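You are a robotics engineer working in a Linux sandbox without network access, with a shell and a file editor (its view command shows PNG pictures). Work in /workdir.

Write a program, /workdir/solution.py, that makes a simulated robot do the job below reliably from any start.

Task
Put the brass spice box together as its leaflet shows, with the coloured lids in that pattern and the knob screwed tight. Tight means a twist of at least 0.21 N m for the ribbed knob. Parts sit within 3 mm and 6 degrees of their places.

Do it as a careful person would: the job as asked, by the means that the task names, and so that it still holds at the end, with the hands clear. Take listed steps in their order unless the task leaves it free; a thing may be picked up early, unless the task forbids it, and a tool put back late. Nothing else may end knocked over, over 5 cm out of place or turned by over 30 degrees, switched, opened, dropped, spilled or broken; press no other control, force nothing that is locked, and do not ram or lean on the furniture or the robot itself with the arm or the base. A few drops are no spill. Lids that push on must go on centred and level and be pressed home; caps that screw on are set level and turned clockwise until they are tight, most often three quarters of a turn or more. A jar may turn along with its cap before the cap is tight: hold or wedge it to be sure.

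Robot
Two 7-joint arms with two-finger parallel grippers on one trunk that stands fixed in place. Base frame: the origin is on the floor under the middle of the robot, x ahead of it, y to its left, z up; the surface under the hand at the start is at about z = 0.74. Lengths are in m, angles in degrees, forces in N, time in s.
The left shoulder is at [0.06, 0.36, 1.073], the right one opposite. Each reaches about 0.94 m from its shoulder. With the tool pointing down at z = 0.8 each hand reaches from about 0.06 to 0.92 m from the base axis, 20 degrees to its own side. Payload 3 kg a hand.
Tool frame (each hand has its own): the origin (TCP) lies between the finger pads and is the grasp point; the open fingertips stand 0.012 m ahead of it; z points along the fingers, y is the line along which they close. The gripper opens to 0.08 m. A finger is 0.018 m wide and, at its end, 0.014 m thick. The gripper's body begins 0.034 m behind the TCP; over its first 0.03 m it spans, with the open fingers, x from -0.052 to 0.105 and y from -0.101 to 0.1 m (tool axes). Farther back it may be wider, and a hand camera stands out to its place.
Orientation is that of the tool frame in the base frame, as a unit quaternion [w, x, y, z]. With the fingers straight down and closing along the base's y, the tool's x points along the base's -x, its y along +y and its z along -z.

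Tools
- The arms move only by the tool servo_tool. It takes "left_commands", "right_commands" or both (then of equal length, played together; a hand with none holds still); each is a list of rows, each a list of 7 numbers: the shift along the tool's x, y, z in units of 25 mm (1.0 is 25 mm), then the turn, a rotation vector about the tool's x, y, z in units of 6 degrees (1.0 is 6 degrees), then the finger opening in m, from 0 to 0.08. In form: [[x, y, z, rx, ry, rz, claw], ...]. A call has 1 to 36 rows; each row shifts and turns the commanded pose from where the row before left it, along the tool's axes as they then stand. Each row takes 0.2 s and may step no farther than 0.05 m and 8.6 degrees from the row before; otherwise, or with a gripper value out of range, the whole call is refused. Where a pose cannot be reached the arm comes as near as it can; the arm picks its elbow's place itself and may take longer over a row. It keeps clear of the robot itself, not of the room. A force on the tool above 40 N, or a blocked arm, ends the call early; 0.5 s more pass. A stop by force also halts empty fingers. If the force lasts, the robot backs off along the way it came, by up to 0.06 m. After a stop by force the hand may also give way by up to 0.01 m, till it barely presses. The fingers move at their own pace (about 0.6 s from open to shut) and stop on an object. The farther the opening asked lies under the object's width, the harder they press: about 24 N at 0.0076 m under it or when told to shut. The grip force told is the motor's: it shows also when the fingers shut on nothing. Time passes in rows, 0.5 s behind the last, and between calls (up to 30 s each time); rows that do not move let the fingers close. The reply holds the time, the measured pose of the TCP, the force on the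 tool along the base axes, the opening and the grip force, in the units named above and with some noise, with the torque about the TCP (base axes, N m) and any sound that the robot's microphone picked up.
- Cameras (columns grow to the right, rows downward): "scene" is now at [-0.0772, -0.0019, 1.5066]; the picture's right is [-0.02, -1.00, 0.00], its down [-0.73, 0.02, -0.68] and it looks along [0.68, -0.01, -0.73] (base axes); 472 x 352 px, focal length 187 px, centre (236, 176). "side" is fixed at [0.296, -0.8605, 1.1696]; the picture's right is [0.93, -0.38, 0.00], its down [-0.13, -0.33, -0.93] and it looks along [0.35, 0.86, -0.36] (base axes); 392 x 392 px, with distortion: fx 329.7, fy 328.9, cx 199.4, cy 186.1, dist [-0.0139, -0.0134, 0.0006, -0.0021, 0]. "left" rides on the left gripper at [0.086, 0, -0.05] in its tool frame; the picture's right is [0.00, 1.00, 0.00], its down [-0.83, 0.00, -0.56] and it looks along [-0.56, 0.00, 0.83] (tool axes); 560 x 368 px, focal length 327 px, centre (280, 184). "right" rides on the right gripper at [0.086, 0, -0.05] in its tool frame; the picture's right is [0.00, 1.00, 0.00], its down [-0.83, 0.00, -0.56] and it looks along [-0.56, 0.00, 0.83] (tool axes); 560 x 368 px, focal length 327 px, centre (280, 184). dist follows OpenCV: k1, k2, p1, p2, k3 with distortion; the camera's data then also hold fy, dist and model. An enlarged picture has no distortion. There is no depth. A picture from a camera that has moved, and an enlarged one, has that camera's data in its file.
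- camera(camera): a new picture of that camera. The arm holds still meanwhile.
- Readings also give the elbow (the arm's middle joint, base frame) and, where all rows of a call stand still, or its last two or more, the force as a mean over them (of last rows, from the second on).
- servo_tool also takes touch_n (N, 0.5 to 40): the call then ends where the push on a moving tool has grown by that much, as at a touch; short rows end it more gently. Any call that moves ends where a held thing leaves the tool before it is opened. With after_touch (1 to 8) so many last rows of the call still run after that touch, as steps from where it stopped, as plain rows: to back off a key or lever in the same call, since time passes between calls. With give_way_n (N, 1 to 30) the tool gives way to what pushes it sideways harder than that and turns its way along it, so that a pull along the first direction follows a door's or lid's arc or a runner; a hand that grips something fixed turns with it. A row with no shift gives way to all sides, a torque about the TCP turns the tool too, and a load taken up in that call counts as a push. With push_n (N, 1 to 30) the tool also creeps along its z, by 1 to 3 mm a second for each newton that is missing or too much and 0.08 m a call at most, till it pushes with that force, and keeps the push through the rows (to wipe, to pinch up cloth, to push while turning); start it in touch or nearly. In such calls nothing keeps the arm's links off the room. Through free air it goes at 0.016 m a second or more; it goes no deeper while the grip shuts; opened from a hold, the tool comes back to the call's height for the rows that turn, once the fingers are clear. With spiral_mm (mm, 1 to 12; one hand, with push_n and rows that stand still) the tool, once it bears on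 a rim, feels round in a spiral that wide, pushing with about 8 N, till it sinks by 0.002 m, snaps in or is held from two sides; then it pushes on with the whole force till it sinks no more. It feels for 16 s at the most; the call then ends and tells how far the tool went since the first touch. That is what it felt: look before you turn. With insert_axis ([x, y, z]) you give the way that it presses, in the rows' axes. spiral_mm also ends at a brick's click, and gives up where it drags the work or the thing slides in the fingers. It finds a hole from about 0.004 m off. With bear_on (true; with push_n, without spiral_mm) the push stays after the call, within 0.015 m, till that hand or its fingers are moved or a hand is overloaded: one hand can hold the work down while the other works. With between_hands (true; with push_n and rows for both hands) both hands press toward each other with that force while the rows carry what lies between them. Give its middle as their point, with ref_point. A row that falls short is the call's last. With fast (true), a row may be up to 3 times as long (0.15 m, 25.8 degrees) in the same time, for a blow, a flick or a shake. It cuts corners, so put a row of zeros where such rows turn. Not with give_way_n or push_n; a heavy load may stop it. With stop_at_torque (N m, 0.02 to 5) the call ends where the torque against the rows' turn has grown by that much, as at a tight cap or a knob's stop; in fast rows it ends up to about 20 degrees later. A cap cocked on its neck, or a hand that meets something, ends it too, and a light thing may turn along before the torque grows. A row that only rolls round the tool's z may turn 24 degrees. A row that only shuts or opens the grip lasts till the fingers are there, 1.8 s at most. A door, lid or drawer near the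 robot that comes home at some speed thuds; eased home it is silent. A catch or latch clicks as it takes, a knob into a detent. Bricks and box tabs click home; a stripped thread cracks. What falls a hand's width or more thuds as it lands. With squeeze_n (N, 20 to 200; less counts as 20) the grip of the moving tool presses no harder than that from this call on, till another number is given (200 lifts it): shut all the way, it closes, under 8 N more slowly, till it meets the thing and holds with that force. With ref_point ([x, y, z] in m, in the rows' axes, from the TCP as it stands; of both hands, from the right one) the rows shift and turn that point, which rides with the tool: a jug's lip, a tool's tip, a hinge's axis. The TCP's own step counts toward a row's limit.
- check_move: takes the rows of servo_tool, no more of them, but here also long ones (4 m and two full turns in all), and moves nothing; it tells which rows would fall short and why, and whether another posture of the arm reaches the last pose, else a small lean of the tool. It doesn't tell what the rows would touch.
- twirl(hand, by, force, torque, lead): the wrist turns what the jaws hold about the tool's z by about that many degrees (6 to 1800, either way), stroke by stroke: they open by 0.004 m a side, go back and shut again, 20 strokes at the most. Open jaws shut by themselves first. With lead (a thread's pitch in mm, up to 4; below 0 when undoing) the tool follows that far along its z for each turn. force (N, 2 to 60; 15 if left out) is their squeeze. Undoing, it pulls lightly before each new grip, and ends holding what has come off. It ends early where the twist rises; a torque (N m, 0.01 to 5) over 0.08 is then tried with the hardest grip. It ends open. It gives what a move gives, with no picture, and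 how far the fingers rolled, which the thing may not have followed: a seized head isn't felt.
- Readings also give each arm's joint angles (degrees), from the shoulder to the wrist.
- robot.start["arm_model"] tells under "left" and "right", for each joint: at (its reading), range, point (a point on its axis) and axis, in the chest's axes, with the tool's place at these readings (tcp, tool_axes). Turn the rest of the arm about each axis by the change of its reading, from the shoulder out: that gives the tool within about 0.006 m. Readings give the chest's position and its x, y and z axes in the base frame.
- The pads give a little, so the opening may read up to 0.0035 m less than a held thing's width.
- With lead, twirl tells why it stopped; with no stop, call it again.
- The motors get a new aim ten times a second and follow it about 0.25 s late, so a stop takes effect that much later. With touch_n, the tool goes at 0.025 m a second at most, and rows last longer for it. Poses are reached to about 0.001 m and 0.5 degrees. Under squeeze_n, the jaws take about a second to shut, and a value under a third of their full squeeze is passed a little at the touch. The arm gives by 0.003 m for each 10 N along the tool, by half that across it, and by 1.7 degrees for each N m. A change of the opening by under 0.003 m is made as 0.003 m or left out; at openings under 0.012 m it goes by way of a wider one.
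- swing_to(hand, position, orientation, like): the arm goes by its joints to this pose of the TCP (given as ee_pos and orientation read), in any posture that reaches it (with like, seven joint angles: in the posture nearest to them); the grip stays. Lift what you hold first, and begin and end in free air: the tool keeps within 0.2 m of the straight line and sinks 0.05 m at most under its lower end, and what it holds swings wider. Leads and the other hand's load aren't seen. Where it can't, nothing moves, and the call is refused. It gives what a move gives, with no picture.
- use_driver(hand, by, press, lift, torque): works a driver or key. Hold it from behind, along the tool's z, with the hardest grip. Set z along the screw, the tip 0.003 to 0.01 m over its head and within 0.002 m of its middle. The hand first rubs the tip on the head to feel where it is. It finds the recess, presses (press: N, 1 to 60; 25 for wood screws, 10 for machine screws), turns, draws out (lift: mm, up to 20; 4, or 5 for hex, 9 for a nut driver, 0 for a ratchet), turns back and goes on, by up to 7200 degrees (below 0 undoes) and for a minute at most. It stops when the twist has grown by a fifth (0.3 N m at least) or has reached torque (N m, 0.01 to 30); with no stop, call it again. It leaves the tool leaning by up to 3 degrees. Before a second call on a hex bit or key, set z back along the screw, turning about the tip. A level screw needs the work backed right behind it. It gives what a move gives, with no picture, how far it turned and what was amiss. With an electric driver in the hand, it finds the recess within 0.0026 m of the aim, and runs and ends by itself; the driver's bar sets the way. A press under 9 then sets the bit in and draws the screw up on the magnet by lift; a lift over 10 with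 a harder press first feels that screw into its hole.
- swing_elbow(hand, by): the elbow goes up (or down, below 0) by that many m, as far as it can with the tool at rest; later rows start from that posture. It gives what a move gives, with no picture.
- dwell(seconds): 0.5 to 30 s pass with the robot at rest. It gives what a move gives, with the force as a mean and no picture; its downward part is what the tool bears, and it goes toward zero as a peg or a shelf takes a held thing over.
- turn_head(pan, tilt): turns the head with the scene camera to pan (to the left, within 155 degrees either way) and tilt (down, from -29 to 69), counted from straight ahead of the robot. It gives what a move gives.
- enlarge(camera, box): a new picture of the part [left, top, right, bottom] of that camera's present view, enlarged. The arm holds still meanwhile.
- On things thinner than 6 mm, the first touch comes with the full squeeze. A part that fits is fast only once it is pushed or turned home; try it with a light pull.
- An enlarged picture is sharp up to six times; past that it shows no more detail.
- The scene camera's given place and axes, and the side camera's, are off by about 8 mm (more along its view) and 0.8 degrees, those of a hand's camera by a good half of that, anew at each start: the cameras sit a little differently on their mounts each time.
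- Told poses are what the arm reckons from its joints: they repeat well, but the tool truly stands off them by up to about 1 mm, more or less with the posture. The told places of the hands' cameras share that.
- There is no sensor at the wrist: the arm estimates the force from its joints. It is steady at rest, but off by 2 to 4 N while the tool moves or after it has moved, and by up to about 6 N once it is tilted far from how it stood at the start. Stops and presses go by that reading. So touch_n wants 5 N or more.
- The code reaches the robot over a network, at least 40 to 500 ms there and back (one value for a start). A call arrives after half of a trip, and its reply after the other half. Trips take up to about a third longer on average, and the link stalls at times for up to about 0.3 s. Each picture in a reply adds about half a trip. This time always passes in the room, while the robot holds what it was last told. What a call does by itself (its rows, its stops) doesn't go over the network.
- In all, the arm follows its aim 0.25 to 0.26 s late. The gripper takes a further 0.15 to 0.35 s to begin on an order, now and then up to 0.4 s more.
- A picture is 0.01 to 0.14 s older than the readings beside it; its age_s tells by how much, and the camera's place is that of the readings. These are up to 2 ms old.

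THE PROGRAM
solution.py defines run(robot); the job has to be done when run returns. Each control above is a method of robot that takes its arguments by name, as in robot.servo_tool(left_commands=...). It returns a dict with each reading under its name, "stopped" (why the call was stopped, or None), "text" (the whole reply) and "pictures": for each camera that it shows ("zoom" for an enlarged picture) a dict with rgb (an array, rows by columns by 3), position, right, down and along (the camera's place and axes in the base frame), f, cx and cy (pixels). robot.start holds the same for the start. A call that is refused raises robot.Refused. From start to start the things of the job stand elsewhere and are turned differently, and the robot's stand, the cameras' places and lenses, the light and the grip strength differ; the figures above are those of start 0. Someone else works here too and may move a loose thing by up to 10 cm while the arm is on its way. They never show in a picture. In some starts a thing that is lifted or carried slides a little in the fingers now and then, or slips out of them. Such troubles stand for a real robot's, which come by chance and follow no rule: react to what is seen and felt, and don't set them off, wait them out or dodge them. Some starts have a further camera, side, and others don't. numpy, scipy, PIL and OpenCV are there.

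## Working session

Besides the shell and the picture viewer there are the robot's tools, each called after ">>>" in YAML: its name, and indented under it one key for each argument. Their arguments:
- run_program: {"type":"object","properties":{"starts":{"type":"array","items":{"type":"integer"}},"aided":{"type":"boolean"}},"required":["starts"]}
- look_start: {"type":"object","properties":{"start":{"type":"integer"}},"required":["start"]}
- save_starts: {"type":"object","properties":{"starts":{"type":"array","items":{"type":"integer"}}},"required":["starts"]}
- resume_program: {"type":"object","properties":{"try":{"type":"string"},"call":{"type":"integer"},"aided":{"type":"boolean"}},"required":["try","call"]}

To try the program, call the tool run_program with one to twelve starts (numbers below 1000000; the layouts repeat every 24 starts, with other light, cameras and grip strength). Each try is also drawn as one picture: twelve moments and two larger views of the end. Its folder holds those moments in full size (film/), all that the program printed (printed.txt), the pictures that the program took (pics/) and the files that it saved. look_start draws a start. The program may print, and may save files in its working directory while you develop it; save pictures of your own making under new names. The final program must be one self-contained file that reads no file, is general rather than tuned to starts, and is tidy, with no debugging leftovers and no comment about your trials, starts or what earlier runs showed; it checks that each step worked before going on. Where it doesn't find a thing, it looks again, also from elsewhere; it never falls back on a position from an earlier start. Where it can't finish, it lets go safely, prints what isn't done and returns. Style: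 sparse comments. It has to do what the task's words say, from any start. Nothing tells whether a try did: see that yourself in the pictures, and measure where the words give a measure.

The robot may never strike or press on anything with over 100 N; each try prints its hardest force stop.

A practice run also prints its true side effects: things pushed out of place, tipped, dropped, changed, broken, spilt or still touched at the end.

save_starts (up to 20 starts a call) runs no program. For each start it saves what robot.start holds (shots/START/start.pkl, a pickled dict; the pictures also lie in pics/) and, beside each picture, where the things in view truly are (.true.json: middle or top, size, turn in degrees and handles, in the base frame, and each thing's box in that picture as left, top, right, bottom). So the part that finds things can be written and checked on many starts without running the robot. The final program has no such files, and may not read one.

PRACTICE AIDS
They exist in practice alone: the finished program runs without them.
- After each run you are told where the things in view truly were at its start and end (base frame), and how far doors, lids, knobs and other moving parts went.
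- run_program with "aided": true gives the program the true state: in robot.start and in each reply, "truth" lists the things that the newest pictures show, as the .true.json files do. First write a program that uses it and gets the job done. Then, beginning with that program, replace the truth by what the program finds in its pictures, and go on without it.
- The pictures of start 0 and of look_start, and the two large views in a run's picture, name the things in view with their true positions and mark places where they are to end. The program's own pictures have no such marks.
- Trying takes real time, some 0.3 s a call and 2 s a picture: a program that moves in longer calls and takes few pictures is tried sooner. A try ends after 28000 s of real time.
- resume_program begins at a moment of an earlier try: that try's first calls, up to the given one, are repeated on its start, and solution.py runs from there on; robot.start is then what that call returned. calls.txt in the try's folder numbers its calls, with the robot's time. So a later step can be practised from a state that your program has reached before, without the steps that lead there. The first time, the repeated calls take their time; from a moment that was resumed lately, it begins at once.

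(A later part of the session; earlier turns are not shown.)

```bash
cd /workdir; ls; ls dev dev/src; cat dev/mk.sh; wc -l dev/src/*.py solution.py
```

```text
dev
pics
runs
shots
solution.py
start0
view
dev:
arm0.py
base.py
cal.pkl
cal0r.npy
cal16.pkl
e1.py
e10.py
e11.py
e12.py
e13.py
e14.py
e15.py
e2.py
e3.py
e4.py
e5.py
e5h.py
e6.py
e6h.py
e7.py
e8.py
e9.py
ed.py
endpics.py
ev.sh
fit1.py
fitlib.py
fl.py
log.py
mk.sh
mont.py
p1.py
p2.py
prof.py
rep.py
rp.py
sc1.py
src
st.py
t16.py
t_16.py
t_a.py
t_au.py
t_b.py
t_c2.py
t_cal.py
t_ck.py
t_col2.py
t_colour.py
t_d2.py
t_d3.py
t_dims.py
t_f.py
t_f1.py
t_f2.py
t_f3.py
t_far.py
t_far2.py
t_far3.py
t_far4.py
t_far5.py
t_h.py
t_hd.py
t_hd2.py
t_lens.py
t_lf.py
t_lf2.py
t_lf3.py
t_loc.py
t_loc2.py
t_p.py
t_p0.py
t_p1.py
t_p2.py
t_pl2.py
t_plan.py
t_prof.py
t_r1.py
t_r2.py
t_si.py
t_sv.py
t_true.py
t_tw.py
t_up.py
t_v.py
t_wk.py
t_x.py
truecal.pkl
tw.py
util.py
v.py
wk16.pkl

dev/src:
00_head.py
10_picture.py
20_fit.py
30_find.py
35_fallen.py
40_calibrate.py
45_clear.py
50_arm.py
60_bench.py
65_plan.py
70_job.py
#!/bin/bash
# usage: mk.sh extra-files...   (builds solution.py)
cd /workdir/dev; cat src/*.py "$@" > ../solution.py; python -c "import ast;ast.parse(open('../solution.py').read())"
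   222 dev/src/00_head.py
    85 dev/src/10_picture.py
   203 dev/src/20_fit.py
   164 dev/src/30_find.py
   112 dev/src/35_fallen.py
    47 dev/src/40_calibrate.py
    65 dev/src/45_clear.py
   210 dev/src/50_arm.py
   160 dev/src/60_bench.py
   189 dev/src/65_plan.py
   422 dev/src/70_job.py
  1890 solution.py
  3769 total
```

```bash
cd /workdir; dev/mk.sh; diff /tmp/sol_031.py solution.py; awk 'length>120' solution.py | wc -l; python -m pyflakes solution.py 2>&1 | head; cat dev/src/70_job.py
```

```text
1091,1094d1090
<     def roll_back(self, start):
<         self.twist(self.pose[3] - start[3], 23)
<         self.settle(start)
< 
1466a1463
> LAST_STROKES = (80, 45, 55)
1469a1467,1478
> def stroke(arm, knob, start, angle, pace, **options):
>     """Turns the knob and goes back open. Returns why the hand stopped, and the twist that letting go released."""
>     arm.close_on(knob, squeeze_n=30)
>     stopped = arm.twist(angle, pace, THREAD_PITCH * angle / 360, **options)
>     loaded = arm.torque
>     arm.set_claw(wide_opening(knob))
>     twist = loaded - arm.torque
>     arm.twist(arm.pose[3] - start[3], 23)
>     arm.settle(start)
>     return stopped, twist
> 
> 
1527c1536
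<             self.bench.read_leaflet(pictures)
---
>             self.bench.boards = [board for arm in self.arms for board in find_boards(views[arm])]
1657c1666
<                     self.stroke(arm, step, start, 23)
---
>                     stroke(arm, step, start, STROKE, 23, stop_at_torque=STOP_TWIST)
1707,1732c1716,1726
<     def stroke(self, arm, knob, start, pace):
<         """Turns the knob by half a turn, and tells whether it seemed to come up firm."""
<         arm.close_on(knob, squeeze_n=30)
<         stopped = arm.twist(STROKE, pace, THREAD_PITCH * STROKE / 360, stop_at_torque=STOP_TWIST)
<         loaded = arm.torque
<         arm.set_claw(wide_opening(knob))
<         firm = "torque" in (stopped or "") or loaded - arm.torque > TIGHT_TWIST
<         arm.roll_back(start)
<         return firm
< 
<     def wring(self, arm, knob, start):
<         """Turns the knob on in small steps, and returns the twist that it bore.
< 
<         No stop is asked for, as the hand springs back from one and loosens the knob.
<         """
<         def torque_after(angle):
<             arm.twist(angle, 4)
<             return arm.torque
< 
<         arm.close_on(knob, squeeze_n=30)
<         loads = [torque_after(3) for _ in range(22)]
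<         arm.twist(36, 4)
<         arm.set_claw(wide_opening(knob))
<         idle = np.mean([torque_after(0) for _ in range(4)])
<         arm.roll_back(start)
<         return np.convolve(loads, np.ones(3) / 3, "valid").max() - idle
---
>     def screw_home(self, arm, start):
>         """Turns the knob till it is tight, and returns the twist that it bore."""
>         knob = self.bench.steps[-1]
>         for count in range(22):
>             stopped, twist = stroke(arm, knob, start, STROKE, 23 if count < 7 else 9, stop_at_torque=STOP_TWIST)
>             if stopped or twist > TIGHT_TWIST:
>                 # The hand springs back from a stop and loosens the knob, so the last strokes go without one.
>                 twist = max(stroke(arm, knob, start, angle, 4)[1] for angle in LAST_STROKES)
>                 if twist > 1.25 * TIGHT_TWIST:
>                     return twist
>         raise Mishap("the knob does not get tight")
1747,1752c1741
<         for stroke in range(22):
<             firm = self.stroke(arm, knob, start, 23 if stroke < 7 else 9)
<             if firm and (twist := self.wring(arm, knob, start)) > 1.25 * TIGHT_TWIST:
<                 break
<         else:
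<             raise Mishap("the knob does not get tight")
---
>         twist = self.screw_home(arm, start)
0
python3.13: No module named pyflakes
SURVEY_VIEWS = (((0.64, 0.2, 1.1), -5), ((0.45, 0.2, 1.08), -25), ((0.62, 0.45, 1.1), -5))
SURVEY_SHIFTS = ((0, 0), (-0.05, -0.09), (0.01, 0.07), (-0.09, 0.03))
CALIBRATION_VIEWS = ((90, 0.92, 0.04, -0.07), (0, 0.86, 0, 0), (-90, 0.92, 0.04, 0.07), (-180, 0.86, 0, 0))
THREAD_PITCH, THREAD_LENGTH = 0.00125, 0.009
TIGHT_TWIST, STOP_TWIST = 0.21, 0.42
LAST_STROKES = (80, 45, 55)
MISHAP_LIMIT, PICK_LIMIT = 25, 70


def stroke(arm, knob, start, angle, pace, **options):
    """Turns the knob and goes back open. Returns why the hand stopped, and the twist that letting go released."""
    arm.close_on(knob, squeeze_n=30)
    stopped = arm.twist(angle, pace, THREAD_PITCH * angle / 360, **options)
    loaded = arm.torque
    arm.set_claw(wide_opening(knob))
    twist = loaded - arm.torque
    arm.twist(arm.pose[3] - start[3], 23)
    arm.settle(start)
    return stopped, twist


class Job:
    def __init__(self, robot):
        readings = dict(robot.start)
        self.arms = [Arm(robot, side, readings) for side in ("right", "left")]
        self.bench = Bench()
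        self.planner = Planner(self.bench, self.arms)
        self.surveys = self.picks = 0
        self.calibrated = False
        self.twist = self.goal = None
        self.shunned = []

    def other(self, arm):
        return self.arms[arm is self.arms[0]]

    def nearest(self, xy):
        return sorted(self.arms, key=lambda arm: gap(arm.shoulder, xy))

    def mishaps_at(self, goal):
        return sum(np.linalg.norm((goal - other) / POSE_UNITS) < 35 for other in self.shunned)

    def travel(self, arm, goals, before=lambda goal: (goal,)):
        """Heads for the first goal in reach. Of the poses that lead up to it, the hand stops at the first."""
        for goal in sorted(itertools.islice(goals, 40 if self.shunned else 8), key=self.mishaps_at)[:8]:
            first, *rest = before(goal)
            for via in itertools.islice(self.planner.routes(arm, first), 5):
                if arm.can_pass([*via, *rest]):
                    self.goal = goal
                    arm.go(*via)
                    return goal
        return None

    def visit(self, arm, goals, before=lambda goal: (goal,)):
        goal = self.travel(arm, goals, before)
        if goal is None:
            raise Mishap(f"the {arm.side} hand finds no clear way")
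        return goal

    def park(self, arm):
        if arm.miss(arm.parking) > 0.02 and self.travel(arm, [arm.parking]) is None:
            self.visit(arm, [raised(arm.pose, arm.parking[2] - arm.pose[2])])
            arm.swing_home()

    def survey(self):
        shift = SURVEY_SHIFTS[self.surveys % len(SURVEY_SHIFTS)]
        self.surveys += 1
        views = {}
        for arm in self.arms:
            self.park(self.other(arm))
            arm.set_claw(0.0)
            views[arm] = []
            for (x, y, z), lean in SURVEY_VIEWS:
                self.visit(arm, [pose((x + shift[0], arm.sign * (y + shift[1]), z), 0, (lean, 0))])
                views[arm].append(arm.look())
        pictures = [picture for arm in self.arms for picture in views[arm]]
        if self.calibrated:
            self.bench.follow_tin(pictures)
        else:
            self.bench.boards = [board for arm in self.arms for board in find_boards(views[arm])]
            self.bench.find_tin(pictures)
            for arm in reversed(self.arms):
                self.calibrate(arm, views[arm])
            self.bench.read_leaflet(pictures)
            self.calibrated = True
        self.bench.take_stock(pictures)

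    def calibrate(self, arm, survey):
        """Looks at the tin from four sides, to learn its pose and how the hand's camera is mounted."""
        self.park(self.other(arm))
        tin, pictures = self.bench.tin, []
        for turn, z, back, side in CALIBRATION_VIEWS:
            yaw = arm.bearing(tin.pose) + arm.sign * turn
            reach = tin.xy - back * unit(yaw) + side * arm.sign * unit(yaw + 90) - arm.shoulder[:2]
            x, y = arm.shoulder[:2] + reach * min(1, 0.68 / np.linalg.norm(reach))
            self.visit(arm, [pose((min(x, 0.64), y, z), yaw + arm.sign * ease) for ease in (0, -0.15 * turn)])
            pictures.append(arm.look())
        mount, tin = calibrate([*pictures, survey[1]], tin)
        if tin.score < 0.45:
            raise Mishap("the views of the tin do not agree")
        arm.mount = mount
        self.bench.tin = tin.moved(pose(tin.pose[:3], -90 + wrap(tin.pose[3] + 90, 60)))
        for picture in survey:
            picture.set_mount(mount)

    def recognise(self, picture, part, span):
        others = self.bench.things(part)
        seen = locate(picture, part, others, span)
        colours = likeness(picture, part.kind, part.colour, seen.pose[None, :3])[0]
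        alright = seen.score > 0.45 and colours > (0.25 if part.kind == "cover" else 0.45)
        if not alright or is_reversed([picture], seen, others, 0.01):
            self.bench.mistaken.append(part)
            raise Mishap(f"the {part} is not where it was seen")
        return seen

    def pick(self, plan):
        arm = plan.arm
        self.park(self.other(arm))
        arm.set_claw(wide_opening(plan.part, plan.across))
        grasp = self.travel(arm, plan.grasps, approach)
        if grasp is not None:
            self.take(arm, plan.part, grasp)
        return grasp is not None

    def take(self, arm, part, grasp):
        """From above the part, closes in on it, grips it and lifts it."""
        near = part.shape.height - part.shape.grip_height + 0.008
        for span in (0.01, 0.003):
            shift = (self.recognise(arm.look(), part, span).pose - part.pose)[:3]
            grasp, part.pose = shifted(grasp, shift), shifted(part.pose, shift)
            arm.settle(backed(grasp, near))
        if arm.feel(grasp) > 0.003:
            raise Mishap(f"the fingers met something beside the {part}")
        arm.close_on(part)
        picture = arm.look()
        self.bench.loose = [other for other in self.bench.loose if other is not part]
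        closing = tool_axes(picture.tool)[:2, 1]
        centred = part.at(part.xy + closing * ((picture.tool[:2] - part.xy) @ closing))
        seen = locate(picture, centred, (), 0.003)
        arm.grip = Grip(seen if seen.score > 0.5 else centred, picture.tool)
        arm.grip.remember(picture)
        arm.go(raised(arm.pose, LIFT), step=0.02)

    def set_down(self, arm, receivers):
        """Stands the held part on a free spot, or else puts it back."""
        grip, bench = arm.grip, self.bench
        spots = self.planner.free_spots(arm, grip, arm.pose, receivers)
        tool = self.travel(arm, spots, lambda p: (raised(p, LIFT), p, backed(p, HOVER)))
        if tool is None:
            self.let_go(arm, self.visit(arm, [arm.gripped_at], lambda p: (raised(p, LIFT),)))
            raise Mishap(f"there is no room to put the {grip.part} down")
        foot = grip.part_at(tool).pose[:3]
        grip.follow(arm.look())
        self.let_go(arm, grip.tool_for(foot, tool[3]))
        bench.loose.append(grip.part.moved(pose(foot)))
        bench.mistaken = [other for other in bench.mistaken if gap(other.xy, foot) > 0.03]

    def let_go(self, arm, tool):
        if arm.feel(raised(tool, -0.002)) > 0.014:
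            raise Mishap(f"something is in the way of the {arm.grip.part}")
        arm.set_claw(min(arm.gripped_from, wide_opening(arm.grip.part)))
        arm.go(backed(tool, HOVER), step=0.02)

    def aim(self, picture, step, held):
        """Where the held part's foot has to go, measured on what it is to rest on."""
        bench = self.bench
        tin = locate(picture, bench.tin, [*bench.loose, held], 0.005)
        if tin.score < 0.3:
            raise Mishap("the tin is not where it was seen")
        bench.place_tin(tin)
        place = tin.holding(step)
        if step.kind in ("cup", "cover"):
            return place.pose[:3]
        kind = "cup" if step.kind == "lid" else "cover"
        below = next(inner for inner in tin.contents if inner.kind == kind and gap(inner.xy, step.xy) < 0.01)
        others, seen = [*bench.things(below), held], tin.holding(below)
        if kind == "cover":
            seen = replace(locate(picture, seen, others, 0.003), kind="stud")
        seen = refine(picture, refine(picture, slide(picture, seen, others, 0.002), others), others)
        if seen.score < 0.3:
            bench.strike_off([below] * (kind == "cup"))
            raise Mishap(f"the {below} is not where it was put")
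        return seen.pose[:3] + [0, 0, step.pose[2] - below.pose[2] + THREAD_LENGTH * (step.kind == "knob")]

    def insert(self, arm, step):
        """Lowers the held part into its place, and returns the tool's pose there."""
        grip = arm.grip
        tool = self.visit(arm, self.planner.fittings(arm, step, grip), lambda p: (raised(p, LIFT), p))
        for attempt in range(4):
            picture = arm.look()
            grip.follow(picture)
            tool = grip.tool_for(self.aim(picture, step, grip.part_at(picture.tool)), tool[3])
            arm.settle(raised(tool, 0.021))
            arm.feel(raised(tool, -0.003))
            home = tool[2] + (0.0006 if step.kind == "knob" else 0.002) + 0.0005 * attempt
            if attempt and arm.pose[2] > home:
                arm.press_down(6, 3, spiral_mm=3)
            if arm.pose[2] < home:
                return tool
            arm.go(raised(tool, LIFT), step=0.02)
        raise Mishap(f"the {step} does not go into its place")

    def fit(self, arm, step):
        for _ in range(3):
            tool = self.insert(arm, step)
            place = step.moved(pose(arm.grip.part_at(tool).pose[:3]))
            if step.kind == "knob":
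                start = arm.pose
                for _ in range(3):
                    stroke(arm, step, start, STROKE, 23, stop_at_torque=STOP_TWIST)
                place.pose[2] -= 1.5 * THREAD_PITCH
            arm.set_claw(wide_opening(step) if step.kind == "knob" else release_opening(step))
            arm.go(raised(arm.pose, HOVER), step=0.02)
            if self.sits(arm.look(), place):
                self.bench.tin.contents += (step,)
                return
            self.take(arm, place, tool)
        raise Mishap(f"the {step} does not stay in its place")

    def sits(self, picture, place, but=None):
        others = self.bench.things(but)
        seen = locate(picture, place, others, 0.005)
        if seen.score < 0.35 or gap(seen.xy, place.xy) > 0.003 or seen.pose[2] > place.pose[2] + 0.003:
            return False
        if place.kind == "lid":
            free = refine(picture, refine(picture, seen, others, FREE), others, FREE)
            if seen.score < 0.55 or free.lean > 6:
                return False
        return place.colour == "brass" or likeness(picture, place.kind, place.colour, seen.pose[None, :3])[0] > 0.45

    def inspect_lids(self):
        """Makes sure that all lids still sit on their cups before they are covered."""
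        bench = self.bench
        pictures = self.look_around(self.nearest(bench.tin.xy)[0], bench.tin.on_axis(0.04), 0.17)
        tins = [locate(picture, bench.tin, (), 0.005) for picture in pictures]
        views = [(picture, tin) for picture, tin in zip(pictures, tins) if tin.score > 0.3]
        if not views:
            raise Mishap("the tin is not where it was seen")
        lids = [step for step in bench.tin.contents if step.kind == "lid"]
        astray = [lid for lid in lids if not any(self.sits(picture, tin.holding(lid), lid) for picture, tin in views)]
        bench.strike_off(astray)
        if astray:
            raise Mishap(f"the {astray[0]} has come off its cup")

    def hold_cover(self, arm):
        """Lays the shut fingers on the cover's rim from the arm's own side, and keeps pressing."""
        def pressing(angle):
            tip = [*(self.bench.tin.xy + 0.086 * unit(angle)), TABLE + TIN_SHOULDER + GLASS_TOP + 0.009]
            return backed(pose(tip, angle, -78 * unit(angle)), FINGERTIP)

        arm.set_claw(0.0)
        poses = [pressing(arm.sign * angle) for angle in (90, 110, 70, 130)]
        poses = ranked(poses, self.bench.room(HAND_BODY, poses), 0.01, [0.01 * abs(abs(p[3]) - 90) for p in poses])
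        press = self.visit(arm, poses, lambda p: (raised(backed(p, 0.08), 0.04), raised(p, 0.012)))
        arm.go(raised(press, 0.012), step=0.02)
        if not 0.008 < arm.feel(raised(press, -0.015), 8) < 0.022:
            raise Mishap("the hand did not find the cover's rim")
        arm.press_down(12, 8, bear_on=True)

    def screw_home(self, arm, start):
        """Turns the knob till it is tight, and returns the twist that it bore."""
        knob = self.bench.steps[-1]
        for count in range(22):
            stopped, twist = stroke(arm, knob, start, STROKE, 23 if count < 7 else 9, stop_at_torque=STOP_TWIST)
            if stopped or twist > TIGHT_TWIST:
                # The hand springs back from a stop and loosens the knob, so the last strokes go without one.
                twist = max(stroke(arm, knob, start, angle, 4)[1] for angle in LAST_STROKES)
                if twist > 1.25 * TIGHT_TWIST:
                    return twist
        raise Mishap("the knob does not get tight")

    def tighten(self):
        bench, knob = self.bench, self.bench.steps[-1]
        place = bench.tin.holding(knob).pose
        arm = min(self.arms, key=lambda arm: (arm.slack(place) < 0.02, arm.miss(bench.tin.pose)))
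        self.park(self.other(arm))
        arm.set_claw(wide_opening(knob))
        grip = Grip(knob, raised(grasp_pose(knob, 0), 0.002))
        start = self.visit(arm, self.planner.fittings(arm, knob, grip), lambda p: (raised(p, HOVER), p))
        self.hold_cover(self.other(arm))
        start = grip.tool_for(self.knob_place(arm.look()).pose[:3], start[3])
        arm.settle(raised(start, 0.025))
        if arm.feel(start) > 0.003:
            raise Mishap("the fingers met something beside the knob")
        twist = self.screw_home(arm, start)
        arm.go(raised(start, HOVER), step=0.02)
        picture = arm.look()
        if not self.sits(picture, self.knob_place(picture), knob):
            raise Mishap("the knob does not sit on its washer")
        self.twist = twist

    def knob_place(self, picture):
        """Where the knob belongs when it is screwed home, measured on the cover."""
        bench = self.bench
        cover, _, knob = bench.steps[-3:]
        bench.place_tin(locate(picture, bench.tin, (), 0.005))
        seen = locate(picture, bench.tin.holding(cover), bench.things(cover), 0.002)
        if seen.score < 0.3:
            raise Mishap("the cover is not where it was put")
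        return knob.moved(raised(seen.pose, knob.pose[2] - cover.pose[2]))

    def look_around(self, arm, spot, distance):
        """Pictures of a spot from three sides."""
        self.park(self.other(arm))
        arm.set_claw(0.0)
        pictures, outward, tilts = [], arm.bearing(spot), np.array([0, 15, 30, 45])
        for turn in (60, -45, -150):
            poses = [pose(spot, outward + arm.sign * turn, tilt * unit(outward)) for tilt in tilts]
            poses = [shifted(p, tool_axes(p) @ [distance / 2 - 0.055, 0, -distance]) for p in poses]
            rooms = self.bench.room(arm.points(), poses) * [arm.reaches(p) for p in poses]
            if self.travel(arm, ranked(poses, rooms, 0.01, 0.1 * tilts)) is not None:
                pictures.append(arm.look())
        return pictures

    def retrieve(self, missing):
        """Searches for a part that was not seen standing, and tells whether it had to be moved."""
        bench = self.bench
        for spots in bench.hiding_places(missing):
            centre = spots.mean(0) + [0, 0, 0.012]
            arms = self.nearest(centre)
            distance = 0.3 if missing.kind == "cover" else 0.085 + np.ptp(spots[:, 0]) / 2
            pictures = self.look_around(arms[0], centre, distance)
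            part = find_fallen(pictures, missing, spots, bench.known()) if pictures else missing
            if part.score > 0.5 + min(3 * bench.off_ground(part.middle), 0.15):
                part = part.moved(raised(part.pose, max(spots[:, 2].min() - part.lowest, 0)))
                if bench.claim(part):
                    return False
                if self.stand_up(part, arms):
                    return True
        bench.reconsider()
        return False

    def stand_up(self, part, arms):
        for (width, centre, endwise), margin, arm in itertools.product(holds_on(part), (0.015, 0.006), arms):
            grasps = self.planner.rightings(arm, part, centre, endwise, width + margin)
            if grasps:
                self.park(self.other(arm))
                arm.set_claw(width + margin)
                grasp = self.travel(arm, grasps, approach)
                if grasp is not None:
                    self.take_fallen(arm, replace(part, odd_width=width), grasp)
                    self.set_down(arm, self.arms)
                    return True
        return False

    def take_fallen(self, arm, part, grasp):
        """Lifts a fallen part. Its grip is reckoned as if the part stood once the hand has turned it."""
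        seen = locate(arm.look(), part, self.bench.known(), 0.005)
        if seen.score < 0.3:
            raise Mishap(f"the fallen {part} has moved")
        grasp = shifted(grasp, (seen.pose - part.pose)[:3])
        arm.settle(backed(grasp, 0.035))
        if arm.feel(grasp) > 0.004:
            raise Mishap(f"the fingers met something beside the fallen {part}")
        arm.close_on(part)
        part, tool = righted(seen, arm.pose)
        lowest = min(part.lowest, tool[2] - drop(np.hypot(*tool[4:])), underside(tool) - 0.007)
        arm.grip = Grip(part.moved(pose([*part.middle[:2], lowest])), tool)
        arm.go(raised(arm.pose, LIFT), step=0.02)

    def advance(self):
        step = self.bench.todo[0]
        self.picks += 1
        if step.kind == "cover":
            self.inspect_lids()
        for plan in self.planner.plans(step):
            if plan.grasps and self.pick(plan):
                return self.set_down(plan.arm, plan.receivers) if plan.receivers else self.fit(plan.arm, step)
        raise Mishap(f"no {step} can be taken")

    def withdraw(self):
        """Puts down what is held and takes both hands up and away."""
        for arm in self.arms:
            if arm.miss(arm.parking) < 0.02:
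                continue
            if arm.grip:
                arm.move(raised(arm.pose, 0.02), step=0.02)
                self.set_down(arm, self.arms)
            elif arm.claw == 0 and arm.read("opening") > 0.002:
                arm.set_claw(min(arm.read("opening") + 0.008, 0.08))
            if arm.pose[2] < TABLE + 0.2:
                arm.move(raised(arm.pose, 0.04), step=0.02)
            self.park(arm)

    def work(self):
        for _ in range(MISHAP_LIMIT):
            try:
                self.withdraw()
                self.survey()
                if any(self.retrieve(part) for part in self.bench.missing):
                    continue
                while self.bench.todo and self.picks < PICK_LIMIT:
                    self.advance()
                if not self.bench.todo:
                    self.tighten()
                return
            except Mishap as mishap:
                print(f"Looking again, as {mishap}.")
                self.shunned += [self.goal] * (self.goal is not None)

    def finish(self):
        for _ in range(2):
            with suppress(Mishap):
                self.withdraw()
        for arm in self.arms:
            if arm.grip:
                with suppress(Mishap):
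                    arm.feel(raised(arm.pose, TABLE - arm.grip.part_at(arm.pose).pose[2]))
                    arm.set_claw(release_opening(arm.grip.part))
                    arm.go(raised(arm.pose, HOVER), step=0.02)
        if self.twist:
            print(f"The spice box is put together, and its knob is tightened with {self.twist:.2f} N m.")
        else:
            left = ", ".join(map(str, self.bench.todo)) if self.calibrated else "all parts"
            print(f"Not done: {'fitting ' + left + '; ' if left else ''}tightening the knob.")


def run(robot):
    job = Job(robot)
    try:
        job.work()
    finally:
        job.finish()
```

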